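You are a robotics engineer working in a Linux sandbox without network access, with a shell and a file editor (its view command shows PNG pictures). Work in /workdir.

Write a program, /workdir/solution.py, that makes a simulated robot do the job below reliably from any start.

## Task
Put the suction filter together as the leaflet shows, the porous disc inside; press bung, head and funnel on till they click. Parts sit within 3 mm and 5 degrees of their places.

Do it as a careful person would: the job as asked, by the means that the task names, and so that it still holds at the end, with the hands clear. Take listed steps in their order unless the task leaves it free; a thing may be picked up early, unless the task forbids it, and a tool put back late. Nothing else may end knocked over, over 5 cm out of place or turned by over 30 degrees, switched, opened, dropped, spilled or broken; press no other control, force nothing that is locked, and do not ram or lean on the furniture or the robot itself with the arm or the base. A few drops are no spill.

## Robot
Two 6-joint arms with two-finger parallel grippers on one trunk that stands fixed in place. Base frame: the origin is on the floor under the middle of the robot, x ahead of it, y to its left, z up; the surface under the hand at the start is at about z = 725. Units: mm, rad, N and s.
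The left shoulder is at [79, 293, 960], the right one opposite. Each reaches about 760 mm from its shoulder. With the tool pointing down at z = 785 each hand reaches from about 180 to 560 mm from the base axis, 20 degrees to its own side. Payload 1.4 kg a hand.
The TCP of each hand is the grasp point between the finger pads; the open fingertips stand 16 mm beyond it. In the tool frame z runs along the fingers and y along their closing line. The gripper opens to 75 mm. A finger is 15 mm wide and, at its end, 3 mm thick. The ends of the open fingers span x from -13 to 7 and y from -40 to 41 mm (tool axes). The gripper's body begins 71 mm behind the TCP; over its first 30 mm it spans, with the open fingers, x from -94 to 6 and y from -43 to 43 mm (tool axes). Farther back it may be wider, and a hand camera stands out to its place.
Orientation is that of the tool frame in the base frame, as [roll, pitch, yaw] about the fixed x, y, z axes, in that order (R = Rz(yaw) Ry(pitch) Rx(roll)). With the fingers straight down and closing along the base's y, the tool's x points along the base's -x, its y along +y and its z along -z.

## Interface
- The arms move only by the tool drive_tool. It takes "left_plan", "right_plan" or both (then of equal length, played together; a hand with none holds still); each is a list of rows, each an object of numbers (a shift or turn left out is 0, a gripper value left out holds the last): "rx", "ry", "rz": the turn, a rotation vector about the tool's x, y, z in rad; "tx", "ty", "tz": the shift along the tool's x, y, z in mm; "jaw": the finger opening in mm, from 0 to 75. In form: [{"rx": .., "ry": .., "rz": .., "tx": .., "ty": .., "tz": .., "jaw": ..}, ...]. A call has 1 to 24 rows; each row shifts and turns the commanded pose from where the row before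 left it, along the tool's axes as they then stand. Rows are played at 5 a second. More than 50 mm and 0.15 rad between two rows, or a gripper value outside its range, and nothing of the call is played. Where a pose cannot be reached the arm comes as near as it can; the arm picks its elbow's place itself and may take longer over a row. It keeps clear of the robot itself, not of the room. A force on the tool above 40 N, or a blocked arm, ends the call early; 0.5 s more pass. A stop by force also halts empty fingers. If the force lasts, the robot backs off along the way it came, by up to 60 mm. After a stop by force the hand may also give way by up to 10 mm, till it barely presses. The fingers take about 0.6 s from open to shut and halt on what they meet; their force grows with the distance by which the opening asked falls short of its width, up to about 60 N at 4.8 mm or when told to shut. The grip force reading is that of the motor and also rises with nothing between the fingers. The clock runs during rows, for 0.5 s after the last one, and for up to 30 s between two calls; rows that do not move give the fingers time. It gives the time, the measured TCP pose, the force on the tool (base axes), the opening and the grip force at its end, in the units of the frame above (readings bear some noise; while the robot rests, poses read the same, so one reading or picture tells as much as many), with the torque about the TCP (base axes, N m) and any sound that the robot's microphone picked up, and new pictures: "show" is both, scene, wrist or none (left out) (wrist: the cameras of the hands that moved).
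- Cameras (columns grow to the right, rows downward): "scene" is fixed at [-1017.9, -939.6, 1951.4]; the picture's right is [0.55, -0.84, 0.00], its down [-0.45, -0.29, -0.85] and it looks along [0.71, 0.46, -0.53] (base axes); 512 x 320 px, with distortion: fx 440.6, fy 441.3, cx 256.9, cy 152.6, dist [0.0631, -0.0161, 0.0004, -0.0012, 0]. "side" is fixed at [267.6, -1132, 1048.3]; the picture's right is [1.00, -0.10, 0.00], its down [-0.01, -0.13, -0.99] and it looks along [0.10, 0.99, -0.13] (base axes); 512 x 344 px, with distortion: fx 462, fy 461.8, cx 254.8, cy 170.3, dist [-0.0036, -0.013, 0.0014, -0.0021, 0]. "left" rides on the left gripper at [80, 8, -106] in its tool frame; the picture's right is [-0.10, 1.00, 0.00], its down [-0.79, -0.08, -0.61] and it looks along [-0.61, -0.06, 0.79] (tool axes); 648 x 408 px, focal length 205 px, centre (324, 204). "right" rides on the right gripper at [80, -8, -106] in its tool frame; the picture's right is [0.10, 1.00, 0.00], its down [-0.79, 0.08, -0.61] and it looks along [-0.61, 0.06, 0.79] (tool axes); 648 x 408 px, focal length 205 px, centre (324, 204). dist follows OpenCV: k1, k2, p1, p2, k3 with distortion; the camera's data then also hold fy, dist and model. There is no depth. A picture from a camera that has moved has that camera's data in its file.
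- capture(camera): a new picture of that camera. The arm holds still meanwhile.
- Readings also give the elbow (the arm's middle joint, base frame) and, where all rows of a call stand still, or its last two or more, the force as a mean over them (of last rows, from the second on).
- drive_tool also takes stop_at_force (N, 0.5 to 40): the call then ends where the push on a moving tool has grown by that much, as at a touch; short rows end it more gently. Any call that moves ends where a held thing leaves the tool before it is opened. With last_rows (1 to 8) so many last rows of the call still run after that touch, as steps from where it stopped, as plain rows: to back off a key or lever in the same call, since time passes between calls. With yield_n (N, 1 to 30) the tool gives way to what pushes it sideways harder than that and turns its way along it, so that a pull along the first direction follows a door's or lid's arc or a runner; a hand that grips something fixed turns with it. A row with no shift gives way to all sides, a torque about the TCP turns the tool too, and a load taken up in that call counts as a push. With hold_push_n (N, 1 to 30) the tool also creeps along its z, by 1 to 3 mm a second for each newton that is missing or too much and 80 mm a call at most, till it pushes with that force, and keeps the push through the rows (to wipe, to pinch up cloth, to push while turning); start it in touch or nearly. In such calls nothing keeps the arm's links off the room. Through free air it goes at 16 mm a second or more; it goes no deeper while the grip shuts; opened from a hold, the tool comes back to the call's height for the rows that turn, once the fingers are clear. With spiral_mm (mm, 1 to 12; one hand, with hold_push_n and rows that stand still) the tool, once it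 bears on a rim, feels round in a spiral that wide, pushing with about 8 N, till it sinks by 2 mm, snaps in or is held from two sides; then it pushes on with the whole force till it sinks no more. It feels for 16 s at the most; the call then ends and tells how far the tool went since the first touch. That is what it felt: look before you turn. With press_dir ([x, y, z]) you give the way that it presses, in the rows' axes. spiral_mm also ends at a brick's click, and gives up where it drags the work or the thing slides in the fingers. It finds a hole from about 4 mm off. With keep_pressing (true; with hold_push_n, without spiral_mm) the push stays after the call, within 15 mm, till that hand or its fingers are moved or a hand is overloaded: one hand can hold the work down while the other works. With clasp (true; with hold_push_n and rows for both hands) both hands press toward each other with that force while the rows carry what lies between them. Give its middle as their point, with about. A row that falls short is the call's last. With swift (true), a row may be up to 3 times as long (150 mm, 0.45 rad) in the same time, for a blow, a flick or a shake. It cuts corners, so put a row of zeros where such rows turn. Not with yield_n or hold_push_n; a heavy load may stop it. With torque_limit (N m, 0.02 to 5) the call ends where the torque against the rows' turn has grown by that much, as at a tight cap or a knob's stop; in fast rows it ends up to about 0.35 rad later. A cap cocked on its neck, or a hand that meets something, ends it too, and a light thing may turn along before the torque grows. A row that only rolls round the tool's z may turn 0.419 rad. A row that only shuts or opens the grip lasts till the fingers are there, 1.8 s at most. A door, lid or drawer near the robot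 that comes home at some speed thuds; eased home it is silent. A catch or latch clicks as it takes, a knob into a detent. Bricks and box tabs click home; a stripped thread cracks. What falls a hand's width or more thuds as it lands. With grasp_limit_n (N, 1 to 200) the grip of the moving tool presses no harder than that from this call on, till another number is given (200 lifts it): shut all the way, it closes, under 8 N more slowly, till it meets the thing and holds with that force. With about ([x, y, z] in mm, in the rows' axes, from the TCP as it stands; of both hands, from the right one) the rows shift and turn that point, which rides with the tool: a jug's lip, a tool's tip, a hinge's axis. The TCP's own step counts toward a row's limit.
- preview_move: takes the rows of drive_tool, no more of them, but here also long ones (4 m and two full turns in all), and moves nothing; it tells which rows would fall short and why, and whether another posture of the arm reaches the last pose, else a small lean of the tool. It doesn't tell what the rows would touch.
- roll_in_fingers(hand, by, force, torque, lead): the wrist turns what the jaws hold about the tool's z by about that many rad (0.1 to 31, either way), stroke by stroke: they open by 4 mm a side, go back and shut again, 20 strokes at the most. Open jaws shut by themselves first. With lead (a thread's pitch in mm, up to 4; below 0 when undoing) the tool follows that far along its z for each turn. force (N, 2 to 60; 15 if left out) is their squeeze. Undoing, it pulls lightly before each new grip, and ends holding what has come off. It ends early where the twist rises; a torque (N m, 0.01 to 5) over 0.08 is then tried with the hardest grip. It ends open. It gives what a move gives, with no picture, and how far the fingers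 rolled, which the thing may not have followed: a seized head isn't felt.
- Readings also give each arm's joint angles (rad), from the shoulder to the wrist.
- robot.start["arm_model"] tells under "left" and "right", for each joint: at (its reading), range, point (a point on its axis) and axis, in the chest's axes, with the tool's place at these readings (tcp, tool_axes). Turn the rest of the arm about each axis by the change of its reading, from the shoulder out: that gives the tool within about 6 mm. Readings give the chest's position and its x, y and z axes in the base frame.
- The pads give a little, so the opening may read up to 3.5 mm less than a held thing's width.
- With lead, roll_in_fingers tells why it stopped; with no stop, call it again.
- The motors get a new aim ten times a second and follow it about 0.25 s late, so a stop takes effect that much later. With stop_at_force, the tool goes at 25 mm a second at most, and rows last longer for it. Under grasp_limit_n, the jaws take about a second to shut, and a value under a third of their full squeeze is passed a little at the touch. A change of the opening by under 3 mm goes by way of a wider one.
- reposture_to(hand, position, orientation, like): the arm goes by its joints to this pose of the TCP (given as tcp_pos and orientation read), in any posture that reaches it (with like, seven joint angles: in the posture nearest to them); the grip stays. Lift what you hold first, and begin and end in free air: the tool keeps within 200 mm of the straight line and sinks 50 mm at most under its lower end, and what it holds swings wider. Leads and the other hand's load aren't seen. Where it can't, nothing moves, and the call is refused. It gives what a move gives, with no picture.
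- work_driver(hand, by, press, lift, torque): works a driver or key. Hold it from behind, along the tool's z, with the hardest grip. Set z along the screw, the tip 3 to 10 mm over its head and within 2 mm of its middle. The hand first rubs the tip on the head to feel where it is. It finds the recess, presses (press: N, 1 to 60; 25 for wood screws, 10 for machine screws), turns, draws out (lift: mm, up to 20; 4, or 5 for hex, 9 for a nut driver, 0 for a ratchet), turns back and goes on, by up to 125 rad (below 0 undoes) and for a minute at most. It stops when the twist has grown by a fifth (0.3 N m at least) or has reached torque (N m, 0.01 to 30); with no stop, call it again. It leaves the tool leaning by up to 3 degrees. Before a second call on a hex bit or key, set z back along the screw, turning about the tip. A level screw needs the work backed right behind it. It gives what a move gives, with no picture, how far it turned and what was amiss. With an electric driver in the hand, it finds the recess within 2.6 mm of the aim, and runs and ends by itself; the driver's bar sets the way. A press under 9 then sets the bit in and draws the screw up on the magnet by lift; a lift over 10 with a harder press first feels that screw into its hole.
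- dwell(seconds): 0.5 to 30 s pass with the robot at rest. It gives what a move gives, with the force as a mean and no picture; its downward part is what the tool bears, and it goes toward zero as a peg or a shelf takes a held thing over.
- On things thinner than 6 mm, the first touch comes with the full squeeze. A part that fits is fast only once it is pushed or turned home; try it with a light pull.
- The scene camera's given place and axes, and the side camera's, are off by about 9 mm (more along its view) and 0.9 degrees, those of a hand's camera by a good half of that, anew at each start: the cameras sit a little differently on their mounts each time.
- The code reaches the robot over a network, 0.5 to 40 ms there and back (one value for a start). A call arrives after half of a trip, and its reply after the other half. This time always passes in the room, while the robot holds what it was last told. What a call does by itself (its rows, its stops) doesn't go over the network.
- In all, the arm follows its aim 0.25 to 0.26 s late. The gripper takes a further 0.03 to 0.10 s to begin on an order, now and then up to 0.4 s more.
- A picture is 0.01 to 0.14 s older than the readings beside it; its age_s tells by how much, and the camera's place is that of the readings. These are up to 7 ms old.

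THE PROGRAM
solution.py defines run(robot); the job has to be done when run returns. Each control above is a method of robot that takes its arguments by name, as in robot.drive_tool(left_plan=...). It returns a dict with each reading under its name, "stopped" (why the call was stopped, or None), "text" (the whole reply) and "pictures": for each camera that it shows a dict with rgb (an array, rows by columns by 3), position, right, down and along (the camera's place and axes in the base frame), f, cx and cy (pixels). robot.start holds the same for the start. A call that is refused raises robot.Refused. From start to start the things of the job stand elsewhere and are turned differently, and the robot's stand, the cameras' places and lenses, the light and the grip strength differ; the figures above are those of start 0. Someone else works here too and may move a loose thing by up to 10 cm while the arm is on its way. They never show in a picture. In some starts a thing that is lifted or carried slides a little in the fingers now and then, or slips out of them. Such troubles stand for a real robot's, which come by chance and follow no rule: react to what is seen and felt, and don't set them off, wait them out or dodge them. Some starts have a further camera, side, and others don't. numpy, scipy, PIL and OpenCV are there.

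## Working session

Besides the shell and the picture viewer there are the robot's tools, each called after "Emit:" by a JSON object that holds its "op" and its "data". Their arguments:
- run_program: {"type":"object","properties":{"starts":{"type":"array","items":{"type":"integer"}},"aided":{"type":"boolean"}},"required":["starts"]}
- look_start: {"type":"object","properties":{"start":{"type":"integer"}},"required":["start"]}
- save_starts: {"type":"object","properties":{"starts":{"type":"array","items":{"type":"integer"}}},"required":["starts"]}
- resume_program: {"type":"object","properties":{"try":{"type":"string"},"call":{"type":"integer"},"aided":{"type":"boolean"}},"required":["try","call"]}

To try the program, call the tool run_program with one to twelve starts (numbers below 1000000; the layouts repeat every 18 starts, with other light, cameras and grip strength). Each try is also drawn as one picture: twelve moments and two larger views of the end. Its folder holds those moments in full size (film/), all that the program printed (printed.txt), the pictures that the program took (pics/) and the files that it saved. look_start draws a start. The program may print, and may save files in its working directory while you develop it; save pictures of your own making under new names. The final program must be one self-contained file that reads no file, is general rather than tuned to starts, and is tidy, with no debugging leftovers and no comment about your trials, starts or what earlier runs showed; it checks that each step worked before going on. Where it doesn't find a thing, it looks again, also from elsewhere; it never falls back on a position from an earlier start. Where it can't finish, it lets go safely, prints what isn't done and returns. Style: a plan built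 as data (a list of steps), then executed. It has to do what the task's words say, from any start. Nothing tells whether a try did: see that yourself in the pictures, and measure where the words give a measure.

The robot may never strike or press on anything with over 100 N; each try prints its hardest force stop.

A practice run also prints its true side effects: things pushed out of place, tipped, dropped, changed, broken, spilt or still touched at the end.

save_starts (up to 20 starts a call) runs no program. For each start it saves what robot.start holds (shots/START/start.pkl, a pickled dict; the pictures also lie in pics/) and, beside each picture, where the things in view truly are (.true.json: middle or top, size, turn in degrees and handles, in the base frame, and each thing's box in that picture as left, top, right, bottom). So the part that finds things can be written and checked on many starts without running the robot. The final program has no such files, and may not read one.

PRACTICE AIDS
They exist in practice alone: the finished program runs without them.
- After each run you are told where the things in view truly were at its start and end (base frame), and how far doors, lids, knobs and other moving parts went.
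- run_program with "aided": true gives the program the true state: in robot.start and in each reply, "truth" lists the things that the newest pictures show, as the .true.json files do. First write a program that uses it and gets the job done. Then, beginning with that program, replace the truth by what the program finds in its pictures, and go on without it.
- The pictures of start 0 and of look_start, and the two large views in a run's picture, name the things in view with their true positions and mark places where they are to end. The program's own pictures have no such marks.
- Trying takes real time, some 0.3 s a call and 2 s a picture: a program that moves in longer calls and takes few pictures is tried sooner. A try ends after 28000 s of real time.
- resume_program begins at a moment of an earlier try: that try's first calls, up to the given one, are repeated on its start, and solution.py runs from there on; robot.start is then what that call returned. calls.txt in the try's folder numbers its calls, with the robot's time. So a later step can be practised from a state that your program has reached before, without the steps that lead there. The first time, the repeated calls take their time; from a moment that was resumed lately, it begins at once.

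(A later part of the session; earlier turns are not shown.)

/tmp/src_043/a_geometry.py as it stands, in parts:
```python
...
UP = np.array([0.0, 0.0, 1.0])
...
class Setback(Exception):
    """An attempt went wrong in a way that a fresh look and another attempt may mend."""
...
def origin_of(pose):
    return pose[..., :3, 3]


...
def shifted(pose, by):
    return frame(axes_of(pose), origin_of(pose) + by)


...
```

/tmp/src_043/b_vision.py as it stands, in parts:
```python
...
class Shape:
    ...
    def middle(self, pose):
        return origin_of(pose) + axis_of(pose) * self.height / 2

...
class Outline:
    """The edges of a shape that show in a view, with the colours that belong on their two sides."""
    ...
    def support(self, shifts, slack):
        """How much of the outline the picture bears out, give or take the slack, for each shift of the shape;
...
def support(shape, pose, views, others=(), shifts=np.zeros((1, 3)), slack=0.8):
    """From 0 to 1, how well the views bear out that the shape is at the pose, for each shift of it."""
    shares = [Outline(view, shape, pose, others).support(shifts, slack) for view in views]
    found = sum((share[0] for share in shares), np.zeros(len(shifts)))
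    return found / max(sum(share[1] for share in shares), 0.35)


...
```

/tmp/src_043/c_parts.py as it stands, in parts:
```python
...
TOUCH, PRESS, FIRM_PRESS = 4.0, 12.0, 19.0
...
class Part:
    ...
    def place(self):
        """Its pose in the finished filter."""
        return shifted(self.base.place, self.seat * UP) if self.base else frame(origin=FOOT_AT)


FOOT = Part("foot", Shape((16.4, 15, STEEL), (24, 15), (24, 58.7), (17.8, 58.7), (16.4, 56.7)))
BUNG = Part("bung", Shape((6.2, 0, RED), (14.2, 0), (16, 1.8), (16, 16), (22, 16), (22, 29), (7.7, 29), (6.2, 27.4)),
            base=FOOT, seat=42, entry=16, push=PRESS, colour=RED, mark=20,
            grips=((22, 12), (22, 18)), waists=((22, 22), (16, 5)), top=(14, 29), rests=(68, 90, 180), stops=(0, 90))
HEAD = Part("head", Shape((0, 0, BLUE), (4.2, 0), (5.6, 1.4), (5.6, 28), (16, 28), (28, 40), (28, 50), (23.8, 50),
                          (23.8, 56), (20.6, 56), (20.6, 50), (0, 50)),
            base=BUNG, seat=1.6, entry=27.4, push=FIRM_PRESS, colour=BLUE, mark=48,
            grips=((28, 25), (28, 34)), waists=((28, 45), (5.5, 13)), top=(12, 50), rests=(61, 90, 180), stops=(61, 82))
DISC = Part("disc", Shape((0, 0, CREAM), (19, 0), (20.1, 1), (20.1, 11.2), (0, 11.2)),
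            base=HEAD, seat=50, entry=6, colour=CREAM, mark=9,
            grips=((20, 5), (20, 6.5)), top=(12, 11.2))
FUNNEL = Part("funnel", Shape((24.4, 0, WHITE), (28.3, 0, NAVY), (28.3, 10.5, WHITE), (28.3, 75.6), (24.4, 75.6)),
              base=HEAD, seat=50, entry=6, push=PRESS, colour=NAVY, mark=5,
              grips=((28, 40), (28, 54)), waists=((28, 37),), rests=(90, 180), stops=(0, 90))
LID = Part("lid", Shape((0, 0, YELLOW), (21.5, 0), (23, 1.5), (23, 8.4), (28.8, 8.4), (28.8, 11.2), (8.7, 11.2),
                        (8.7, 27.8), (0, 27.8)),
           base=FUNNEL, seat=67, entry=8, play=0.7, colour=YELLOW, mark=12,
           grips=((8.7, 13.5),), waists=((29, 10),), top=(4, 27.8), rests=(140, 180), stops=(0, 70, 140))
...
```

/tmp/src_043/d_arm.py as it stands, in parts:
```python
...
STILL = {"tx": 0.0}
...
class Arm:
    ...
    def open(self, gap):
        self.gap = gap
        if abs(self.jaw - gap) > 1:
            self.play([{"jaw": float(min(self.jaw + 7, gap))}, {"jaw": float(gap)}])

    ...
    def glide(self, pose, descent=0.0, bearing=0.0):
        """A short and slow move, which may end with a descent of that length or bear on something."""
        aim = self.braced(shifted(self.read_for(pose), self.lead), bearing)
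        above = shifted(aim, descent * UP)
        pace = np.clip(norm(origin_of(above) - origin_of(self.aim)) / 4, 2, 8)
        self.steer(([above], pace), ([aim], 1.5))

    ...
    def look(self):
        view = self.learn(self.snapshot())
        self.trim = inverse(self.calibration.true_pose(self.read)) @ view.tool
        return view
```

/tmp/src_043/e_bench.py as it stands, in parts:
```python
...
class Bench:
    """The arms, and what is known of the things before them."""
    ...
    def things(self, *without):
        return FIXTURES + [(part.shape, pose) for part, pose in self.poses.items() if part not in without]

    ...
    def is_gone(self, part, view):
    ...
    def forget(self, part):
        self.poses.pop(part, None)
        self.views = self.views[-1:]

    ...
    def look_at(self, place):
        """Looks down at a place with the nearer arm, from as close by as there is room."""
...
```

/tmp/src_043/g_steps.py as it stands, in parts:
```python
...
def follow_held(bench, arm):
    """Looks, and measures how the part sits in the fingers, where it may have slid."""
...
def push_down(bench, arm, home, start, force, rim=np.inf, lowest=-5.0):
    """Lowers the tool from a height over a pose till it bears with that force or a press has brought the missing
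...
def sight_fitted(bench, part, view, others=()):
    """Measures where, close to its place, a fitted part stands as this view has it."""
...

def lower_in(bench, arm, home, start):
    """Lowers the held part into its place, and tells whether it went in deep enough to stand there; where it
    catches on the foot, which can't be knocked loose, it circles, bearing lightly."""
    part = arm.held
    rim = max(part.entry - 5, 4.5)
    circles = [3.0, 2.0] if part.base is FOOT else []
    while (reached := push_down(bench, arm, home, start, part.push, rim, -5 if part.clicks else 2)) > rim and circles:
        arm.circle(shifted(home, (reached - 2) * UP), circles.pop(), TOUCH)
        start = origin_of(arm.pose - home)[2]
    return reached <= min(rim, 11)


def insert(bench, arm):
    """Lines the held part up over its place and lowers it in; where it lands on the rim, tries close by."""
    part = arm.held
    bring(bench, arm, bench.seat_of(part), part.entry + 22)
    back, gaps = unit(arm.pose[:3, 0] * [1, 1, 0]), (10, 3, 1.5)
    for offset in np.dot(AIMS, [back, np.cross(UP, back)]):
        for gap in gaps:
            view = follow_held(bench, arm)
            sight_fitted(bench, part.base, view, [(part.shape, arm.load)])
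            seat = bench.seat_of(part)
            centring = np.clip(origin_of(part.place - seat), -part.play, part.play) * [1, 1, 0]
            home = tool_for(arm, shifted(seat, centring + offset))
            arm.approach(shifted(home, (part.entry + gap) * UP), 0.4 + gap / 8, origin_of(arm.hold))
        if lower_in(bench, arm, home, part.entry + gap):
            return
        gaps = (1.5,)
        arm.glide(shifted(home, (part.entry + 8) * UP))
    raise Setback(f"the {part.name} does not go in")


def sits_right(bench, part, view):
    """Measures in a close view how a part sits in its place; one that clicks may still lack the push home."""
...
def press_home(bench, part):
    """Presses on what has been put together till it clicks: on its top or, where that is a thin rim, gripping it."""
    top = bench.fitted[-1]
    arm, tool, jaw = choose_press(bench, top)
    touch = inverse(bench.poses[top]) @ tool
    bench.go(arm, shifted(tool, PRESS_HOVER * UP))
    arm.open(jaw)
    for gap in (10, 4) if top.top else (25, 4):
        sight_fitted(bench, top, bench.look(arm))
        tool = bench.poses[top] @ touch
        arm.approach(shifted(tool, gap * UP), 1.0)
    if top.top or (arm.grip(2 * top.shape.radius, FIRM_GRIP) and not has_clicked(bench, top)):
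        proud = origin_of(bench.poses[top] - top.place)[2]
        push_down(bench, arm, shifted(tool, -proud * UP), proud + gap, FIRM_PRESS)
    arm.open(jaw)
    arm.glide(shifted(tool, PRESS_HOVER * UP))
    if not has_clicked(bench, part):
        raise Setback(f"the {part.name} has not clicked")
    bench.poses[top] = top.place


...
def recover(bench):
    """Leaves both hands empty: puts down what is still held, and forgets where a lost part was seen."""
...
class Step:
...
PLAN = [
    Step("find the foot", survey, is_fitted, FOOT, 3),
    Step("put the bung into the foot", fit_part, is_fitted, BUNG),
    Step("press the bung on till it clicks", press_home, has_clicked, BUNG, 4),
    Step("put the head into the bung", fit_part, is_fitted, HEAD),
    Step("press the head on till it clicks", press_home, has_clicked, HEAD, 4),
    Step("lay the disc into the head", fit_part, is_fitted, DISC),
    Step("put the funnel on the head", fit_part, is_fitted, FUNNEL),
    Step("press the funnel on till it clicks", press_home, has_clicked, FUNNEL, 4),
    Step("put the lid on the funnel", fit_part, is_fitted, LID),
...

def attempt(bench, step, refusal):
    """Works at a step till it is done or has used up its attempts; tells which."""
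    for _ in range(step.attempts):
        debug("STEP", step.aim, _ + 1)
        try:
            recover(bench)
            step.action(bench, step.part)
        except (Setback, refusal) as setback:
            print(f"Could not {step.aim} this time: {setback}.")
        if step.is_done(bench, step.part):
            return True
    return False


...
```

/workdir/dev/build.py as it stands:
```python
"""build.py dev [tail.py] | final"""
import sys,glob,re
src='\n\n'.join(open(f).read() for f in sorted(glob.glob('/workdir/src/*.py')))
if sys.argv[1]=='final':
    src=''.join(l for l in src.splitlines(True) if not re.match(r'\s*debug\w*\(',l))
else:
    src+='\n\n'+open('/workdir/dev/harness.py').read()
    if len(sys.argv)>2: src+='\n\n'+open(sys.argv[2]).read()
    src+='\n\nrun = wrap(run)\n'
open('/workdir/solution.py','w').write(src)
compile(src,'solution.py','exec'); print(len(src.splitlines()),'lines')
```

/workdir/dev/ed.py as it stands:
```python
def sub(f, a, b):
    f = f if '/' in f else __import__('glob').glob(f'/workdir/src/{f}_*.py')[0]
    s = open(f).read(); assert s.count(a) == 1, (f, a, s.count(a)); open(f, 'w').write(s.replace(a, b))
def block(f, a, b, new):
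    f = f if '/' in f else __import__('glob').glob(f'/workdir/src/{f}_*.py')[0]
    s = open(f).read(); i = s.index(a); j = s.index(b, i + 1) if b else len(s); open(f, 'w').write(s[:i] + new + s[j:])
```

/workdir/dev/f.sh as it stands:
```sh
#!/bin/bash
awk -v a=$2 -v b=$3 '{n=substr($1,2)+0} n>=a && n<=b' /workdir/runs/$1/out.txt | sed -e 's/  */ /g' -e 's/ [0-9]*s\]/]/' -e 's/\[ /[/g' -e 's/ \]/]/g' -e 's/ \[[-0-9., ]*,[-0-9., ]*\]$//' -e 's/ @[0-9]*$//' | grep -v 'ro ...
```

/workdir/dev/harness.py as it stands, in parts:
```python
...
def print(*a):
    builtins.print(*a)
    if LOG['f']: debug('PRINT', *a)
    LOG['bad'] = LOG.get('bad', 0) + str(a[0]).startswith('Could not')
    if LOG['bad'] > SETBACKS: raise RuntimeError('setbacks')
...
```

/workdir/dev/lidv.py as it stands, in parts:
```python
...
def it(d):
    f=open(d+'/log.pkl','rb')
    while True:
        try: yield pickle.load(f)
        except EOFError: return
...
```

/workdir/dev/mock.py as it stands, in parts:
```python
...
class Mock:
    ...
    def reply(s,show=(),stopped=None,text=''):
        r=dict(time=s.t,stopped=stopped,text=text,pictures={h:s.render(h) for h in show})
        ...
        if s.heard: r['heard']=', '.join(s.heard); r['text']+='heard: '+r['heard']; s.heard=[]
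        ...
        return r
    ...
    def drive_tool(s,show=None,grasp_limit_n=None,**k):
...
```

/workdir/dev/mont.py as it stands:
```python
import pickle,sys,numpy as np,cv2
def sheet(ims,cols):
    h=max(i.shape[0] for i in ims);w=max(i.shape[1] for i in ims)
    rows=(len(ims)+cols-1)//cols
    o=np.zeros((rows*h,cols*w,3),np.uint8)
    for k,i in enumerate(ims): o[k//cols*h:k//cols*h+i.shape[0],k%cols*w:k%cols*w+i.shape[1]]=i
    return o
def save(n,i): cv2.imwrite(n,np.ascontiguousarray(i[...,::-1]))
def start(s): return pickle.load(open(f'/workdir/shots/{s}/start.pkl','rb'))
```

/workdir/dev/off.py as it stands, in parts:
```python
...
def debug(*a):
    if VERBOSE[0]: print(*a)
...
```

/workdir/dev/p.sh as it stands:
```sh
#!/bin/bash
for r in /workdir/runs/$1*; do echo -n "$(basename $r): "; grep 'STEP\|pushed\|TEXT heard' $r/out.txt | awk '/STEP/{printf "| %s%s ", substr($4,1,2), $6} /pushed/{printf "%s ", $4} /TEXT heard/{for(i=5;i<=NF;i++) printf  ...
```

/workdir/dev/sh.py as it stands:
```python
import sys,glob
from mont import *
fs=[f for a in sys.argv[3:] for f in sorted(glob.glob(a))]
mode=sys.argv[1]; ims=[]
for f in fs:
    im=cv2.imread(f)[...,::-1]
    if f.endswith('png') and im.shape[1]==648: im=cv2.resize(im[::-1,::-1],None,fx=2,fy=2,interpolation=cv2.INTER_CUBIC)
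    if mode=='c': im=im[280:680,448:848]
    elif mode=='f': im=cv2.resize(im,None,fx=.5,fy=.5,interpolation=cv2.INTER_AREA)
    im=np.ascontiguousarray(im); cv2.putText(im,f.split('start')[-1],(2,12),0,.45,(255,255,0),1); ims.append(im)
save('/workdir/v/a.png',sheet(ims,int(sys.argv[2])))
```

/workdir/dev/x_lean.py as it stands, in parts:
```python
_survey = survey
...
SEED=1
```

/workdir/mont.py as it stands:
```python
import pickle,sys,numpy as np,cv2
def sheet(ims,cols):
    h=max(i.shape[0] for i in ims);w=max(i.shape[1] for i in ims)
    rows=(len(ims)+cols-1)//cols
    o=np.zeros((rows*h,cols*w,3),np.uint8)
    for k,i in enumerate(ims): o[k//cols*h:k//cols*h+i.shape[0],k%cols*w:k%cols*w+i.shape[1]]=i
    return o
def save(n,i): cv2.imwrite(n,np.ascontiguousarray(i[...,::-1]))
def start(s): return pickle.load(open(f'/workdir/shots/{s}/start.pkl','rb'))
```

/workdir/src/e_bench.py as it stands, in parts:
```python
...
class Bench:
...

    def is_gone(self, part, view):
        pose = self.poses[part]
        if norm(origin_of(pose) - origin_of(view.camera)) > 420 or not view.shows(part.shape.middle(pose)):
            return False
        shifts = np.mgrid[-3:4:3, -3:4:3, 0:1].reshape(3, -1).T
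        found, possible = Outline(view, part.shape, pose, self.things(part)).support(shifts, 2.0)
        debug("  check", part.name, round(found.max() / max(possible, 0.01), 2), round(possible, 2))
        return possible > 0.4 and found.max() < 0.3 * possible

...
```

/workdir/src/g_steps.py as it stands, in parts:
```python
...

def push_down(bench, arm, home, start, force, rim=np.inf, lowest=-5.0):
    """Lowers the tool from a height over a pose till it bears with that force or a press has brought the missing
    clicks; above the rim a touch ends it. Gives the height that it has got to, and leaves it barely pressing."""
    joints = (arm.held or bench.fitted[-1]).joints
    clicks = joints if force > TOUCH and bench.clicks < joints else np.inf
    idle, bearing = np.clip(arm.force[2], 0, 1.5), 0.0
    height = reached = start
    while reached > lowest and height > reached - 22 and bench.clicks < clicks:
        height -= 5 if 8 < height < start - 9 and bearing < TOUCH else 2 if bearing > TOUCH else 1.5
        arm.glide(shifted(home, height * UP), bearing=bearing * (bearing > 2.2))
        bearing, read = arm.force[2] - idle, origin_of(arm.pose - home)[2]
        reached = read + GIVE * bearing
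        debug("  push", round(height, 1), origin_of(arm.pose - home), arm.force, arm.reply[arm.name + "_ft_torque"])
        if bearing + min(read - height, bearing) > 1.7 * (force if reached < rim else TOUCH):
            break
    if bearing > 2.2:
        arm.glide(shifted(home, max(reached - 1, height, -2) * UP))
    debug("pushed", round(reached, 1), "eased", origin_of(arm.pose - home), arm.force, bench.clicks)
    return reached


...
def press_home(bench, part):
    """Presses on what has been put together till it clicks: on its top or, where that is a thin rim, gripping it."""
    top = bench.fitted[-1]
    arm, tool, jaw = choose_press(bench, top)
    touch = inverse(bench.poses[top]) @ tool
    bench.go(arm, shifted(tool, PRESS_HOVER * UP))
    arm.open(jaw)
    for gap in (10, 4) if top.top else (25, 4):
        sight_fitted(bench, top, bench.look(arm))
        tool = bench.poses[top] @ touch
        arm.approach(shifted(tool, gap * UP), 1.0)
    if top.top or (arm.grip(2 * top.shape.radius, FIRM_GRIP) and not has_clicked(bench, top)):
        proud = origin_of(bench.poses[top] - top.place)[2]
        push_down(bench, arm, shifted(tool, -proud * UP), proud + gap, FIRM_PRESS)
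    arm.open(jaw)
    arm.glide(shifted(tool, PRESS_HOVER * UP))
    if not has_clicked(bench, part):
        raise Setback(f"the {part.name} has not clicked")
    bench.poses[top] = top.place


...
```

```bash
cd /workdir && cat > /tmp/e3.py <<'EOF'
from ed import *
sub('e', """    def is_gone(self, part, view):
""", """    def is_gone(self, part, view, others=()):
""")
sub('e', """Outline(view, part.shape, pose, self.things(part)).support(shifts, 2.0)""", """Outline(view, part.shape, pose, [*self.things(part), *others]).support(shifts, 2.0)""")
sub('g', """def lower_in(bench, arm, home, start):
""", """def confirm_top(bench, view, others=()):
    \"\"\"Makes sure that the part fitted last is still in its place.\"\"\"
    top = bench.fitted[-1]
    debug("confirm", top.name)
    if top is not FOOT and bench.is_gone(top, view, others):
        bench.forget(bench.fitted.pop())
        raise Setback(f"the {top.name} has come out of its place")


def lower_in(bench, arm, home, start):
""")
sub('g', """            view = follow_held(bench, arm)
            sight_fitted(bench, part.base, view, [(part.shape, arm.load)])
""", """            view = follow_held(bench, arm)
            confirm_top(bench, view, [(part.shape, arm.load)])
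            sight_fitted(bench, part.base, view, [(part.shape, arm.load)])
""")
sub('g', """        sight_fitted(bench, top, bench.look(arm))
        tool =""", """        view = bench.look(arm)
        confirm_top(bench, view)
        sight_fitted(bench, top, view)
        tool =""")
s=open('/workdir/src/g_steps.py').read()
i=s.index('def attempt(bench')
s=s[:i]+'''def steps_left(bench, plan):
    return [step for step in plan if not step.is_done(bench, step.part)]


def work_through(bench, plan, refusal):
    """Works at the first step that isn't done, till all are or that one has used up its attempts.

    Thus a part that comes off is fitted anew, and a joint that pops is pressed anew."""
    tried = []
    while (undone := steps_left(bench, plan)) and tried.count(undone[0]) < undone[0].attempts:
        step = undone[0]
        tried.append(step)
        debug("STEP", step.aim, tried.count(step))
        try:
            recover(bench)
            step.action(bench, step.part)
        except (Setback, refusal) as setback:
            print(f"Could not {step.aim} this time: {setback}.")


def run(robot):
    bench = Bench(robot)
    work_through(bench, PLAN, robot.Refused)
    if steps_left(bench, PLAN):
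        work_through(bench, PLAN[-1:], robot.Refused)
        print("Not done: " + "; ".join(step.aim for step in steps_left(bench, PLAN)) + ".")
    else:
        print("The suction filter is put together.")
'''
s=s.replace('has_clicked, BUNG, 4)','has_clicked, BUNG, 6)').replace('has_clicked, HEAD, 4)','has_clicked, HEAD, 6)').replace('has_clicked, FUNNEL, 4)','has_clicked, FUNNEL, 8)')
open('/workdir/src/g_steps.py','w').write(s)
EOF
PYTHONPATH=dev python /tmp/e3.py
cat > dev/x_fun.py <<'EOF'
_survey = survey
def survey2(bench, foot):
    for p in DONE:
        bench.poses[p] = p.place
    _survey(bench, foot)
    bench.fitted += DONE
    if LID in DONE:
        sight_fitted(bench, LID, bench.look_at(LID.shape.middle(LID.place)))
        sits_right(bench, LID, bench.look_at(LID.shape.middle(LID.place)))
PLAN[0] = Step("find the foot", survey2, is_fitted, FOOT, 3)
_init=Bench.__init__
def _seeded(self,robot):
    robot.start=dict(robot.start,**robot.drive_tool(left_plan=[STILL]*2,right_plan=[STILL]*2,show='wrist'))
    _init(self,robot); self.sounds += ['snap'] * SEED
Bench.__init__=_seeded
DONE=[BUNG, HEAD, DISC, FUNNEL]; SEED=2
EOF
python dev/build.py dev dev/x_fun.py
```

```text
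1861 lines
```

Emit:
{"op": "resume_program", "data": {"try": "042_start8198", "call": 248}}

```text
start 8198: the program ran to its end; ended at 559 s after 81 calls; force stops 0; side effects: none; picture: runs/046_start8198/film.png
truly, at the start (base frame, mm): porous disc middle [311.0, -16.0, 738.0], turned 105.0 degrees; funnel lid middle [441.0, -204.0, 747.0], turned -141.0 degrees; rubber bung middle [299.0, 127.0, 743.0], turned 156.0 degrees; filter head middle [284.0, -199.0, 753.0], turned -158.0 degrees; filter funnel middle [450.0, 330.0, 762.0], turned -64.0 degrees; suction foot middle [457.0, 40.0, 762.0], turned -90.0 degrees; filter set board middle [430.0, 40.0, 743.0], turned -90.0 degrees; suction filter leaflet middle [721.0, 107.0, 858.0], turned -100.0 degrees
truly, at the end (base frame, mm): porous disc middle [455.0, 40.0, 832.0], turned -143.0 degrees; funnel lid middle [455.0, 40.0, 907.0], turned -111.0 degrees; rubber bung middle [455.0, 40.0, 790.0], turned -162.0 degrees; filter head middle [455.0, 40.0, 804.0], turned -174.0 degrees; filter funnel middle [455.0, 40.0, 864.0], turned -94.0 degrees; folded teal t-shirt middle [424.0, -519.0, 754.0], turned -89.0 degrees; folded teal t-shirt middle [441.0, -514.0, 734.0], turned -91.0 degrees
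The suction filter is put together.
```

Emit:
{"op": "resume_program", "data": {"try": "042_start8100", "call": 212}}

```text
start 8100: the program ran to its end; ended at 507 s after 101 calls; force stops 0; side effects: none; picture: runs/047_start8100/film.png
truly, at the start (base frame, mm): porous disc middle [286.0, -27.0, 731.0], turned 170.0 degrees; funnel lid middle [364.0, -186.0, 747.0], turned 78.0 degrees; rubber bung middle [484.0, 229.0, 747.0], turned -126.0 degrees; filter head middle [535.0, -143.0, 761.0], turned 152.0 degrees; filter funnel middle [299.0, 176.0, 768.0], turned 101.0 degrees; folded teal t-shirt middle [424.0, -519.0, 754.0], turned -89.0 degrees; suction foot middle [457.0, 40.0, 762.0], turned -90.0 degrees; filter set board middle [430.0, 40.0, 743.0], turned -90.0 degrees; folded teal t-shirt middle [441.0, -514.0, 734.0], turned -91.0 degrees
truly, at the end (base frame, mm): funnel lid middle [457.0, 42.0, 908.0], turned 68.0 degrees; rubber bung middle [455.0, 40.0, 790.0], turned -148.0 degrees; filter head middle [455.0, 40.0, 805.0], turned -169.0 degrees; filter funnel middle [456.0, 42.0, 865.0], turned 150.0 degrees; folded teal t-shirt middle [424.0, -519.0, 754.0], turned -89.0 degrees; folded teal t-shirt middle [441.0, -514.0, 734.0], turned -91.0 degrees
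Could not press the funnel on till it clicks this time: the funnel has not clicked.
The suction filter is put together.
```

```bash
cd /workdir && dev/f.sh 047_start8100 25 110 | cut -c1-150 | grep -v 'route\|held\|refit\|check [bhd]' | head -80; grep -h -A1 confirm runs/046*/out.txt | grep check
```

```text
[25] left True [0.03 -0.01 0.01 0.21 0.1 -0.18]
[25] left True [-0.01 0.02 0.01 0.01 -0.05 -0.07]
[25] left True [-0.02 -0.02 -0.03 -0.21 -0.07 0.27]
[25] right True [-0. 0.02 -0.01 -0.04 -0.17 -0.05]
[25] right True [0.03 -0.05 0. 0.16 0.33 0.09]
[25] right True [-0.03 0.01 -0. -0.1 -0.18 -0.05]
[25] STEP press the funnel on till it clicks 1
[32] confirm funnel
[32] base funnel [25.72 0.02 139.47] tilt 0.0 [-0. 0.] 
[33] miss [2.92 -1.32 -2.25] [0. 0. 0.] [-0.08 0.09 1.06]
[34] miss [0.92 0.88 0.45] [2.04 -0.93 -1.57] [0.63 0.04 0.95]
[35] miss [0.21 -0.93 0.55] [2.69 -0.31 -1.25] [1.37 -0.59 0.76]
[36] confirm funnel
[36] base funnel [25.85 -0.05 139.68] tilt 0.0 [0. -0.] 
[37] miss [-0.01 0.07 -3.04] [2.69 -0.31 -1.25] [-0.36 -0.01 1.24]
[38] miss [-0.41 0.07 1.56] [2.68 -0.26 -3.38] [-0.53 0.34 1.72]
[39] gripped 6.3 56.6 54.6 [-1.72 -0.43 -0.04]
[41] PRINT Could not press the funnel on till it clicks this time: the funnel has not clicked.
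[41] STEP press the funnel on till it clicks 2
[44] confirm funnel
[44] base funnel [25.8 0.91 140.05] tilt 0.0 [0. 0.] 
[45] miss [4.1 0.2 3.03] [0. 0. 0.] [3.77 -2.17 0.63]
[46] miss [0.2 1.05 -1.73] [2.87 0.14 2.12] [0.97 -0.85 0.72]
[47] miss [0.95 -0.29 0.1] [3.01 0.87 0.91] [-1.49 0.59 -0.7]
[48] confirm funnel
[48] base funnel [26.02 1.5 140.28] tilt 0.0 [0. 0.] 
[49] miss [0.12 0.48 -2.04] [3.01 0.87 0.91] [-0.3 -0.42 1.15]
[50] miss [1.66 -0.74 0.98] [3.1 1.21 -0.52] [1.45 -1.76 0.95]
[51] miss [-1.54 0.91 -1.47] [4.26 0.69 0.17] [-0.22 0.07 1.2]
[52] miss [0.43 -0.33 1.07] [3.18 1.33 -0.87] [-1.26 0.64 0.25]
[53] TEXT heard: snap
[53] gripped 54.9 56.6 47.7 [-0.86 0.42 1.55]
[55] STEP put the lid on the funnel 1
[55] detected lid 0.89
[55] found lid [-66.41 -226.05 22.15] tilt 2.0 [-0.69 -1.88] 
[55] move lid 1 lean 35.0 grasp 13 costs 2.3 5.6 7.9 direct [8.06 7.89]
[64] miss [5.01 -2.58 -1.24] [0. 0. 0.] [-0.48 -0.01 1.6]
[65] miss [-0.46 -1.05 -1.45] [3.51 -1.81 -0.87] [-0.76 0.42 1.34]
[67] miss [0.91 -0.78 -0.59] [3.51 -1.81 -0.87] [-0.38 0.1 1.64]
[69] miss [1.17 -0.45 -2.01] [3.51 -1.81 -0.87] [-0.09 0.43 1.81]
[70] miss [0.38 -0.04 0.] [4.32 -2.13 -2.28] [-0.79 0.16 1.83]
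[71] gripped 17.1 17.4 23.2 [-0.53 -0.04 1.01]
[76] confirm funnel
[76] base funnel [25.74 1.94 140.24] tilt 0.0 [0. 0.] 
[77] miss [5.46 -0.97 -4.09] [0. 0. 0.] [-0.15 0.16 0.77]
[78] miss [2.58 0.47 -0.15] [3.82 -0.68 -2.86] [-2.98 -2.66 -0.54]
[79] miss [-0.61 -0.07 -0.68] [5.63 -0.35 -2.96] [-0.69 -0.03 0.86]
[80] confirm funnel
[80] base funnel [25.99 1.39 140.21] tilt 0.0 [0. 0.] 
[81] miss [-0.87 -0.69 -0.42] [5.63 -0.35 -2.96] [-0.35 0.26 0.94]
[82] miss [-2.18 -1.65 -0.65] [5.02 -0.83 -3.26] [-0.9 -0.59 0.19]
[83] miss [-0.36 0.62 2.22] [3.49 -1.99 -3.72] [1.42 0.93 0.72]
[84] miss [-0.32 -0.85 0.79] [3.24 -1.55 -2.17] [2.66 2.3 0.42]
[85] confirm funnel
[85] base funnel [26.01 2.34 138.83] tilt 0.0 [-0. -0.] 
[86] miss [0.25 -0.73 -0.4] [3.24 -1.55 -2.17] [0.85 0.51 0.96]
[87] miss [1.03 0.27 0.83] [3.41 -2.06 -2.44] [-0.03 0.04 0.17]
[88] miss [0.28 0.93 1.02] [4.13 -1.87 -1.86] [1.64 1.65 0.52]
[89] miss [-1.52 -1.37 -2.15] [4.33 -1.23 -1.15] [-0.53 -0.77 0.35]
[90] push 8.0 [1.5 1.1 11.56] [-0.19 -0.4 0.4]
[91] push 6.5 [0.04 -0.59 8.28] [0.08 0.82 0.94]
[92] push 5.0 [0.54 -0.11 7.2] [-0.89 -0.77 0.34]
[93] push 3.5 [0.73 0.57 6.03] [0.02 0.66 1.77]
[94] push 2.0 [0.93 0.36 4.62] [-0.12 -0.19 1.01]
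[96] push -1.0 [0.42 1.46 1.21] [-0.21 0.08 1.06]
[96] pushed 1.3 eased [0.42 1.46 1.21] [-0.21 0.08 1.06] 3
[99] base funnel [26.21 1.35 139.4] tilt 0.0 [-0. 0.] 
[99] placed 1.15 [0.75 0.4 0.72] lid [26.97 1.75 183.22] tilt 1.1 [0.52 0.99] 
[99] STEP take the hands away 1
[101] PRINT The suction filter is put together.
[101] cpu 13.272302936
[32 473s]   check funnel 0.8 0.83
[35 478s]   check funnel 0.81 0.83
[60 524s]   check funnel 0.83 0.73
[63 529s]   check funnel 0.78 0.65
[68 538s]   check funnel 0.71 0.6
```

```bash
cd /workdir && python dev/sh.py f 2 'runs/047_start8100/d032_base.jpg' 'runs/047_start8100/d036_base.jpg' 'runs/047_start8100/d044_base.jpg' 'runs/047_start8100/d048_base.jpg'; grep -n 'TEXT\|check funnel' runs/047_start8100/out.txt | head -20; cd dev; python - <<'EOF'
from lidv import it
for i,(n,k,r) in enumerate(it('../runs/047_start8100')):
    if 30<=i<=42: print(i,n,{a:(b if 'plan' not in a else [round(x.get('jaw',-1),1) for x in b][:3]) for a,b in k.items()},r.get('left_grip_width'),r.get('left_grip_force'),r.get('left_tcp_pos'),r.get('time'))
EOF
```

```text
19:[32 388s]   check funnel 0.38 0.83
25:[36 395s]   check funnel 0.36 0.83
34:[44 408s]   check funnel 0.72 0.83
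40:[48 414s]   check funnel 0.71 0.83
46:[53 424s] TEXT heard: snap
93:[76 465s]   check funnel 0.74 0.74
101:[80 473s]   check funnel 0.76 0.67
110:[85 482s]   check funnel 0.66 0.62
30 drive_tool {'left_plan': [-1, -1, -1]} 73.8 0.0 [450.5, 51.7, 927.7] 386.5
31 drive_tool {'left_plan': [75.0, 75.0]} 73.8 0.1 [450.7, 51.3, 927.9] 387.4
32 drive_tool {'left_plan': [-1, -1], 'show': 'wrist'} 73.8 0.0 [450.7, 51.3, 927.9] 388.4
33 drive_tool {'left_plan': [-1, -1, -1]} 73.8 0.1 [450.9, 50.6, 922.1] 390.4
34 drive_tool {'left_plan': [-1, -1, -1]} 73.8 0.2 [452.9, 48.4, 919.4] 392.3
35 drive_tool {'left_plan': [-1, -1, -1]} 73.8 0.0 [453.6, 50.2, 919.3] 394.2
36 drive_tool {'left_plan': [-1, -1], 'show': 'wrist'} 73.8 0.1 [453.6, 50.3, 919.3] 395.1
37 drive_tool {'left_plan': [-1, -1, -1]} 73.8 0.1 [453.7, 49.4, 902.0] 397.8
38 drive_tool {'left_plan': [-1, -1, -1]} 73.8 0.1 [454.1, 49.4, 897.4] 399.5
39 drive_tool {'left_plan': [0.0], 'grasp_limit_n': 50.0} 6.3 54.6 [447.4, 37.4, 896.0] 402.0
40 drive_tool {'left_plan': [13.3, 75.0]} 75.0 0.1 [454.0, 46.7, 895.8] 403.3
41 drive_tool {'left_plan': [-1, -1, -1]} 75.0 0.0 [454.2, 47.9, 920.1] 405.4
42 preview_move {'left_plan': [-1]} None None None None
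```

View /workdir/v/a.png

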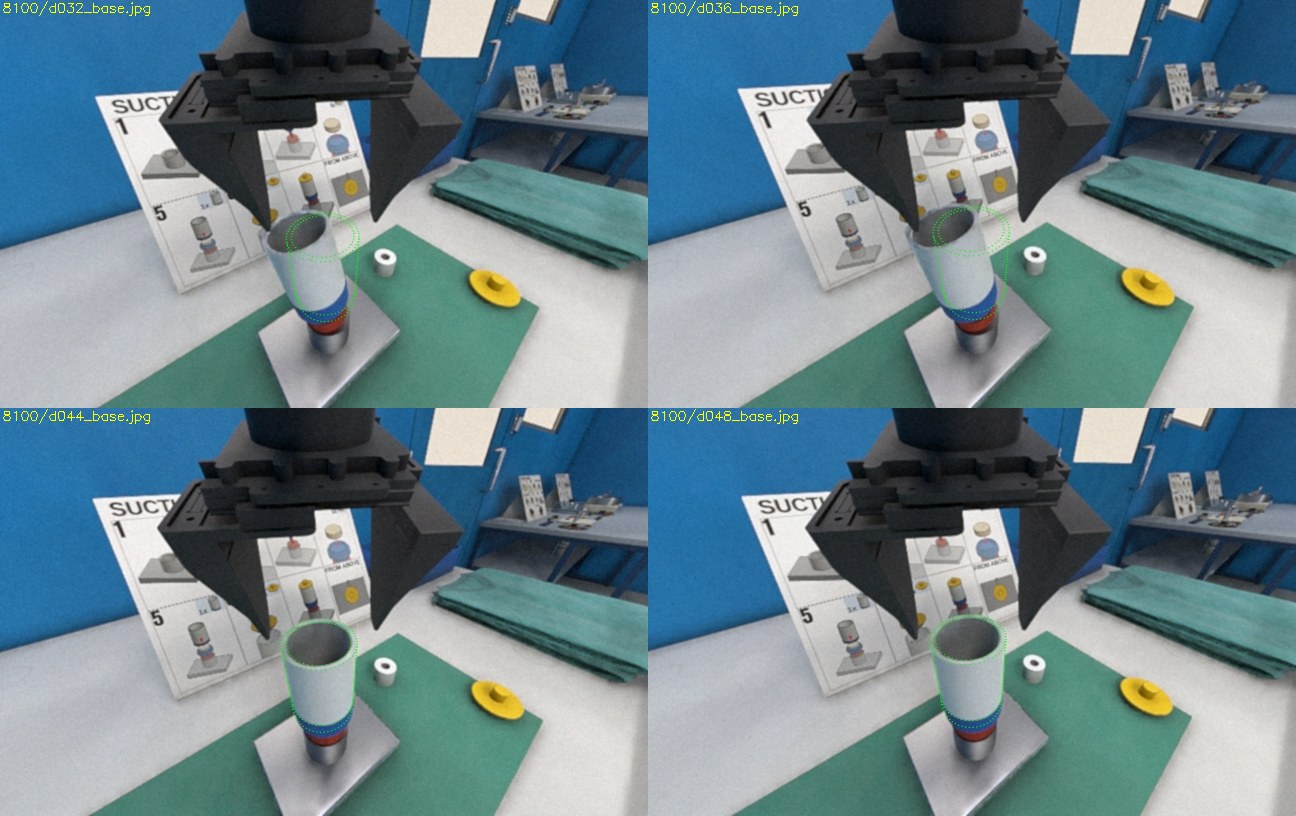

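```bash
cd /workdir && cat > /tmp/e4.py <<'EOF'
from ed import *
sub('g', """def push_down(bench, arm, home, start, force, rim=np.inf, lowest=-5.0):
    \"\"\"Lowers the tool from a height over a pose till it bears with that force or a press has brought the missing
    clicks; above the rim a touch ends it. Gives the height that it has got to, and leaves it barely pressing.\"\"\"
""", """def push_down(bench, arm, home, start, force, rim=np.inf, lowest=-5.0, drag=np.zeros(3)):
    \"\"\"Lowers the tool from a height over a pose till it bears with that force or a press has brought the missing
    clicks; above the rim a touch ends it. While it bears, each step also goes sideways by the drag.

    Gives the height that it has got to, and leaves it barely pressing.\"\"\"
""")
sub('g', """        arm.glide(shifted(home, height * UP), bearing=bearing * (bearing > 2.2))
""", """        home = shifted(home, drag * (bearing > TOUCH))
        arm.glide(shifted(home, height * UP), bearing=bearing * (bearing > 2.2))
""")
sub('g', """        proud = origin_of(bench.poses[top] - top.place)[2]
        push_down(bench, arm, shifted(tool, -proud * UP), proud + gap, FIRM_PRESS)
""", """        miss = origin_of(bench.poses[top] - top.place)
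        push_down(bench, arm, shifted(tool, -miss * UP), miss[2] + gap, FIRM_PRESS, drag=-0.2 * miss * [1, 1, 0])
""")
EOF
PYTHONPATH=dev python /tmp/e4.py; sed -e 's/^DONE=.*/DONE=[BUNG, HEAD, DISC, FUNNEL, LID]; SEED=3/' dev/x_fun.py > dev/x_lean.py; python dev/build.py dev dev/x_lean.py; tail -2 runs/045_start8100/calls.txt; tail -1 runs/037_start5554/calls.txt; tail -1 runs/047_start8100/calls.txt
```

```text
1864 lines
376 606.8 s preview_move
377 610.1 s drive_tool
310 528.1 s drive_tool
313 507.2 s drive_tool
```

Emit:
{"op": "resume_program", "data": {"try": "045_start8100", "call": 377}}

```text
start 8100: the program ran to its end; ended at 748 s after 92 calls; force stops 0; side effects: none; picture: runs/048_start8100/film.png
truly, at the start (base frame, mm): porous disc middle [286.0, -27.0, 731.0], turned 170.0 degrees; funnel lid middle [364.0, -186.0, 747.0], turned 78.0 degrees; rubber bung middle [484.0, 229.0, 747.0], turned -126.0 degrees; filter head middle [535.0, -143.0, 761.0], turned 152.0 degrees; filter funnel middle [299.0, 176.0, 768.0], turned 101.0 degrees; folded teal t-shirt middle [424.0, -519.0, 754.0], turned -89.0 degrees; suction foot middle [457.0, 40.0, 762.0], turned -90.0 degrees; filter set board middle [430.0, 40.0, 743.0], turned -90.0 degrees; folded teal t-shirt middle [441.0, -514.0, 734.0], turned -91.0 degrees
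truly, at the end (base frame, mm): funnel lid middle [459.0, 39.0, 908.0], turned 70.0 degrees; rubber bung middle [456.0, 40.0, 790.0], turned -150.0 degrees; filter head middle [456.0, 40.0, 804.0], turned -170.0 degrees; filter funnel middle [457.0, 39.0, 864.0], turned 139.0 degrees; folded teal t-shirt middle [424.0, -519.0, 754.0], turned -89.0 degrees; folded teal t-shirt middle [441.0, -514.0, 734.0], turned -91.0 degrees
Not done: press the filter straight.
```

Emit:
{"op": "resume_program", "data": {"try": "037_start5554", "call": 310}}

```text
start 5554: the program ran to its end; ended at 667 s after 91 calls; force stops 0; side effects: none; picture: runs/049_start5554/film.png
truly, at the start (base frame, mm): porous disc middle [389.0, 355.0, 735.0], turned 149.0 degrees; funnel lid middle [431.0, -41.0, 747.0], turned 69.0 degrees; rubber bung middle [336.0, 224.0, 744.0], turned 102.0 degrees; filter head middle [331.0, -156.0, 753.0], turned -64.0 degrees; filter funnel middle [511.0, 324.0, 770.0], turned 107.0 degrees; filter set board middle [480.0, 90.0, 743.0], turned -90.0 degrees; suction foot middle [507.0, 90.0, 762.0], turned -90.0 degrees
truly, at the end (base frame, mm): funnel lid middle [510.0, 87.0, 908.0], turned 94.0 degrees; rubber bung middle [505.0, 90.0, 790.0], turned 7.0 degrees; filter head middle [506.0, 90.0, 805.0], turned -34.0 degrees; filter funnel middle [508.0, 88.0, 865.0], turned 81.0 degrees; folded teal t-shirt middle [474.0, -469.0, 754.0], turned -89.0 degrees; folded teal t-shirt middle [491.0, -464.0, 734.0], turned -91.0 degrees
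Not done: press the filter straight.
```

Emit:
{"op": "resume_program", "data": {"try": "047_start8100", "call": 313}}

```text
start 8100: the program ran to its end; ended at 549 s after 32 calls; force stops 0; side effects: none; picture: runs/050_start8100/film.png
truly, at the start (base frame, mm): porous disc middle [286.0, -27.0, 731.0], turned 170.0 degrees; funnel lid middle [364.0, -186.0, 747.0], turned 78.0 degrees; rubber bung middle [484.0, 229.0, 747.0], turned -126.0 degrees; filter head middle [535.0, -143.0, 761.0], turned 152.0 degrees; filter funnel middle [299.0, 176.0, 768.0], turned 101.0 degrees; folded teal t-shirt middle [424.0, -519.0, 754.0], turned -89.0 degrees; suction foot middle [457.0, 40.0, 762.0], turned -90.0 degrees; filter set board middle [430.0, 40.0, 743.0], turned -90.0 degrees; folded teal t-shirt middle [441.0, -514.0, 734.0], turned -91.0 degrees
truly, at the end (base frame, mm): funnel lid middle [457.0, 42.0, 908.0], turned 68.0 degrees; rubber bung middle [455.0, 40.0, 790.0], turned -148.0 degrees; filter head middle [455.0, 40.0, 805.0], turned -169.0 degrees; filter funnel middle [456.0, 42.0, 865.0], turned 150.0 degrees; folded teal t-shirt middle [424.0, -519.0, 754.0], turned -89.0 degrees; folded teal t-shirt middle [441.0, -514.0, 734.0], turned -91.0 degrees
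The suction filter is put together.
```

```bash
cd /workdir && for r in runs/048* runs/049* runs/050*; do echo $r; dev/f.sh $(basename $r) 26 200 | cut -c1-110 | grep -v 'route\|held\|refit\|check\|miss\|confirm'; done
```

```text
runs/048_start8100
[27] base lid [28.78 -2.26 182.99] tilt 0.0 [0. -0.] 
[30] base funnel [26.82 -1.56 139.58] tilt 0.0 [-0. -0.] 
[30] placed 1.06 [2.4 -1.51 0.18] lid [29.22 -3.07 182.86] tilt 1.9 [1.5 -1.11] 
[30] STEP press the filter straight 1
[34] base lid [28.19 -2.59 182.98] tilt 0.0 [0. -0.] 
[39] base lid [29.8 -2.42 182.96] tilt 0.0 [0. -0.] 
[42] push 3.0 [-0.37 0.23 3.36] [1.69 -1.14 0.94]
[43] push 1.5 [0.02 0.23 2.57] [0.95 -0.74 0.8]
[44] push -0.0 [0.02 0.33 0.97] [1.88 -1.37 2.98]
[45] TEXT heard: pop
[45] push -1.5 [1.1 -0.16 0.72] [-2.84 1.4 0.32]
[46] push -3.0 [1.98 -0.75 0.18] [-0.03 -0.05 3.69]
[47] push -4.5 [2.27 -0.42 0.06] [0.04 -0.3 4.36]
[48] push -6.0 [2.17 -0.74 0.06] [-0.4 0.27 5.09]
[49] push -8.0 [3.6 -1.91 -0.84] [-0.26 0.24 8.6]
[50] push -10.0 [4.06 -1.38 -1.1] [-2.57 1.14 8.33]
[51] push -12.0 [4.61 -2.17 -1.39] [0.54 -0.14 12.2]
[52] push -14.0 [5.44 -1.71 -1.92] [0.14 -0.46 14.75]
[53] push -16.0 [5.8 -2.19 -2.58] [-0.08 -0.11 16.77]
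[54] push -18.0 [6.15 -2.79 -3.46] [-1.72 1.11 18.26]
[55] push -20.0 [6.7 -2.54 -3.87] [-1.08 0.89 19.57]
[56] TEXT heard: snap
[56] pushed -1.4 eased [5.97 -1.88 0.79] [-3.32 1.44 0.08] 3
[61] base lid [28.18 -1.64 182.85] tilt 0.0 [0. -0.] 
[61] STEP press the filter straight 2
[65] base lid [28.37 -2.66 182.75] tilt 0.0 [0. -0.] 
[70] base lid [28.79 -2.06 182.88] tilt 0.0 [0. -0.] 
[73] push 2.9 [-0.17 -0.31 4.73] [0.81 -0.75 1.22]
[74] push 1.4 [-0.86 0.61 1.6] [1.15 -0.99 1.14]
[75] push -0.1 [-0.57 0.41 1.32] [1.89 -1.38 4.38]
[76] push -1.6 [-0.1 0.11 0.9] [1.54 -1.4 4.66]
[77] push -3.6 [0.24 -0.29 0.59] [0. 0.24 5.33]
[78] TEXT heard: pop
[78] push -5.6 [1.29 -0.18 0.13] [1.59 -1.03 8.33]
[79] push -7.6 [1.84 -0.38 -0.83] [-2.85 1.31 8.19]
[80] push -9.6 [2.88 -0.68 -1.16] [-0.27 -0.08 12.12]
[81] push -11.6 [2.6 -1.7 -1.35] [-0.03 -0.16 14.9]
[82] push -13.6 [3.05 -0.57 -2.16] [-0.2 -0.36 16.06]
[83] TEXT heard: snap
[83] push -15.6 [3.3 -0.47 -2.52] [-0.2 -0.24 16.78]
[84] TEXT heard: pop
[84] push -17.6 [3.76 -1.09 -2.85] [-2.82 1.54 18.39]
[85] TEXT heard: snap
[85] pushed -0.5 eased [4.41 -1.94 0.56] [-3.6 1.69 0.46] 3
[90] base lid [28.18 -0.99 182.82] tilt 0.0 [0. -0.] 
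[90] STEP take the hands away 1
[92] PRINT Not done: press the filter straight.
[92] cpu 8.394061404999999
runs/049_start5554
[27] base lid [20.43 -0.27 182.43] tilt 0.0 [-0. 0.] 
[30] base funnel [22.78 -0.96 139.22] tilt 0.0 [-0. -0.] 
[30] placed 1.10 [-2.7 0.49 0.46] lid [20.07 -0.47 182.77] tilt 1.6 [-1.61 0.22] 
[30] STEP press the filter straight 1
[34] base lid [20.12 -0.54 182.74] tilt 0.0 [-0. 0.] 
[39] base lid [20.57 0.41 182.61] tilt 0.0 [-0. 0.] 
[42] push 2.6 [-0.56 0.25 2.43] [0.9 -0.6 0.8]
[43] push 1.1 [-0.26 0.26 1.73] [1.47 -0.5 2.48]
[44] push -0.4 [1. -0.51 1.07] [0.69 0.05 3.69]
[45] push -1.9 [1.88 -0.69 0.55] [-1.77 0.91 3.86]
[46] push -3.4 [2.96 -1.07 0.22] [2.34 -0.97 7.32]
[47] push -5.4 [1.99 -1.2 -0.22] [0.5 0.15 7.84]
[48] TEXT heard: pop
[48] push -7.4 [1.78 -1.6 -0.75] [-0.11 0.79 10.71]
[49] push -9.4 [0.92 -1.01 -1.2] [-2.38 1.56 9.98]
[50] push -11.4 [1.05 -0.51 -1.92] [-2.85 1.52 11.68]
[51] push -13.4 [0.67 -0.11 -2.32] [-1.54 1.11 14.18]
[52] push -15.4 [0.77 -0.31 -2.58] [-1.01 0.55 18.22]
[53] push -17.4 [-0.2 0.07 -3.01] [-2.83 1.56 18.66]
[54] TEXT heard: snap
[54] pushed -0.6 eased [2.11 -1.48 0.69] [-3.96 1.63 1.36] 3
[59] base lid [27.55 -2.33 182.95] tilt 0.0 [0. -0.] 
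[59] STEP press the filter straight 2
[63] base lid [27.87 -2.47 182.98] tilt 0.0 [0. -0.] 
[68] base lid [28.44 -1.83 183.05] tilt 0.0 [0. -0.] 
[70] push 3.1 [-0.42 0.32 1.75] [0.87 -0.45 2.49]
[71] TEXT heard: pop
[71] push 1.6 [1.37 0.04 1.39] [0.17 -0.41 3.28]
[73] push -1.4 [2.86 -1.22 1.09] [2.3 -1.05 6.15]
[74] push -3.4 [3.54 -1.26 0.62] [-1.39 0.54 5.98]
[75] push -5.4 [4.71 -1.92 0.24] [1.02 -0.72 9.07]
[76] push -7.4 [4.67 -2.07 -0.51] [-2.92 1.25 8.54]
[77] push -9.4 [6.25 -2.93 -0.78] [-0.79 0.2 11.56]
[78] push -11.4 [6.69 -2.34 -1.46] [-2.31 0.76 12.03]
[79] push -13.4 [6.86 -2.81 -1.74] [-1.78 0.16 13.67]
[80] push -15.4 [7.23 -3.16 -1.91] [-2.27 1.07 14.95]
[81] push -17.4 [8.19 -4.72 -2.87] [-1.81 0.69 17.02]
[82] push -19.4 [9.04 -3.96 -3.19] [-2. 0.55 18.41]
[83] TEXT heard: snap
[83] pushed -1.0 eased [7.15 -5.4 1.37] [-3.12 1.16 1.07] 3
[89] base lid [29.37 -2.37 183.19] tilt 0.0 [0. -0.] 
[89] STEP take the hands away 1
[91] PRINT Not done: press the filter straight.
[91] cpu 8.216674754
runs/050_start8100
[27] base lid [26.85 1.57 182.81] tilt 0.0 [0. 0.] 
[30] base funnel [25.95 0.89 139.35] tilt 0.0 [0. 0.] 
[30] placed 1.08 [0.76 0.54 0.4] lid [26.7 1.43 182.85] tilt 0.2 [-0.13 0.17] 
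[30] STEP take the hands away 1
[32] PRINT The suction filter is put together.
[32] cpu 5.538510583
```

```bash
cd /workdir && dev/p.sh 0[234] 2>/dev/null | grep 'pulid.*| pr' | sed -e 's/:.*pufunnel/ .../' | cut -c1-200; ls runs/042_start8198 | grep -v jpg; head -c 600 runs/042_start8198/printed.txt
```

```text
023_start16 ... 6.1 SP S 0.1 | prfunnel P -5.9 | prfunnel S 4.9 | pulid P S -0.8 | prfunnel P S P -11.0 | prfunnel S 0.0  
023_start2 ... SP S 0.8 | prfunnel P 1.0 | prfunnel S 4.7 | pulid P S -0.1 | pulid | pulid -0.4 | prfunnel P -5.8 S  
024_start20 ... S 0.4 | pulid P 0.6 | prfunnel S 0.2  
028_start55 ... S 0.2 | pulid P -0.7 | prfunnel S 0.3  
034_start1022 ... S 0.2 | pulid P 1.9 | prfunnel S 0.8  
037_start5888 ... SP S P 0.2 | prfunnel S 3.1 | pulid P 1.3 | prfunnel S -0.0  
040_start6151 ... SP S -0.8 | pulid P 1.6 | prfunnel S 0.4  
040_start6707 ... S 0.3 | pulid P 1.6 | prfunnel S 1.4  
045_start8100: P | prfunnel | prfunnel SS -1.1 | pulid 1.1 | prfilter P S P S P S -1.7 | prfilter P S P S -1.2  
calls.txt
film
film.png
log.pkl
out.txt
pics
printed.txt
solution.py
Could not put the head into the bung this time: the right arm was stopped (stopped in row 17 (right hand): the held thing left the tool; the commanded pose is now the measured one).
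Could not press the funnel on till it clicks this time: the funnel has not clicked.
Could not press the funnel on till it clicks this time: the funnel has not clicked.
Could not press the funnel on till it clicks this time: the funnel has not clicked.
Could not press the funnel on till it clicks this time: the funnel has not clicked.
Not done: press the funnel on till it clicks; put the lid on the funnel; press the
```

```bash
cd /workdir && cat > /tmp/e5.py <<'EOF'
from ed import *
sub('g', """lowest=-5.0, drag=np.zeros(3)):""", """lowest=-5.0, plumb=None):""")
sub('g', """While it bears, each step also goes sideways by the drag.""", """While it bears, it is steered over the plumb pose, if one is given.""")
sub('g', """        home = shifted(home, drag * (bearing > TOUCH))
        arm.glide(shifted(home, height * UP), bearing=bearing * (bearing > 2.2))
""", """        if plumb is not None and bearing > 2.2:
            aside += 0.6 * origin_of(plumb - arm.pose) * [1, 1, 0]
        arm.glide(shifted(home, height * UP + aside), bearing=bearing * (bearing > 2.2))
""")
sub('g', """    idle, bearing = np.clip(arm.force[2], 0, 1.5), 0.0
""", """    idle, bearing, aside = np.clip(arm.force[2], 0, 1.5), 0.0, np.zeros(3)
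""")
sub('g', """origin_of(arm.pose - home), arm.force, arm.reply[arm.name + "_ft_torque"])""", """origin_of(arm.pose - home), arm.force, aside, arm.reply[arm.name + "_ft_torque"])""")
sub('g', """        miss = origin_of(bench.poses[top] - top.place)
        push_down(bench, arm, shifted(tool, -miss * UP), miss[2] + gap, FIRM_PRESS, drag=-0.2 * miss * [1, 1, 0])
""", """        proud, plumb = origin_of(bench.poses[top] - top.place)[2], top.place @ touch if top is LID else None
        push_down(bench, arm, shifted(tool, -proud * UP), proud + gap, FIRM_PRESS, plumb=plumb)
""")
EOF
PYTHONPATH=dev python /tmp/e5.py; python dev/build.py dev dev/x_lean.py
```

```text
1865 lines
```

Emit:
{"op": "resume_program", "data": {"try": "045_start8100", "call": 377}}

```text
start 8100: the program ran to its end; ended at 751 s after 95 calls; force stops 0; side effects: none; picture: runs/051_start8100/film.png
truly, at the start (base frame, mm): porous disc middle [286.0, -27.0, 731.0], turned 170.0 degrees; funnel lid middle [364.0, -186.0, 747.0], turned 78.0 degrees; rubber bung middle [484.0, 229.0, 747.0], turned -126.0 degrees; filter head middle [535.0, -143.0, 761.0], turned 152.0 degrees; filter funnel middle [299.0, 176.0, 768.0], turned 101.0 degrees; folded teal t-shirt middle [424.0, -519.0, 754.0], turned -89.0 degrees; suction foot middle [457.0, 40.0, 762.0], turned -90.0 degrees; filter set board middle [430.0, 40.0, 743.0], turned -90.0 degrees; folded teal t-shirt middle [441.0, -514.0, 734.0], turned -91.0 degrees
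truly, at the end (base frame, mm): funnel lid middle [459.0, 38.0, 908.0], turned 69.0 degrees; rubber bung middle [456.0, 40.0, 790.0], turned -149.0 degrees; filter head middle [456.0, 39.0, 805.0], turned -170.0 degrees; filter funnel middle [458.0, 38.0, 864.0], turned 139.0 degrees; folded teal t-shirt middle [424.0, -519.0, 754.0], turned -89.0 degrees; folded teal t-shirt middle [441.0, -514.0, 734.0], turned -91.0 degrees
Not done: press the filter straight.
```

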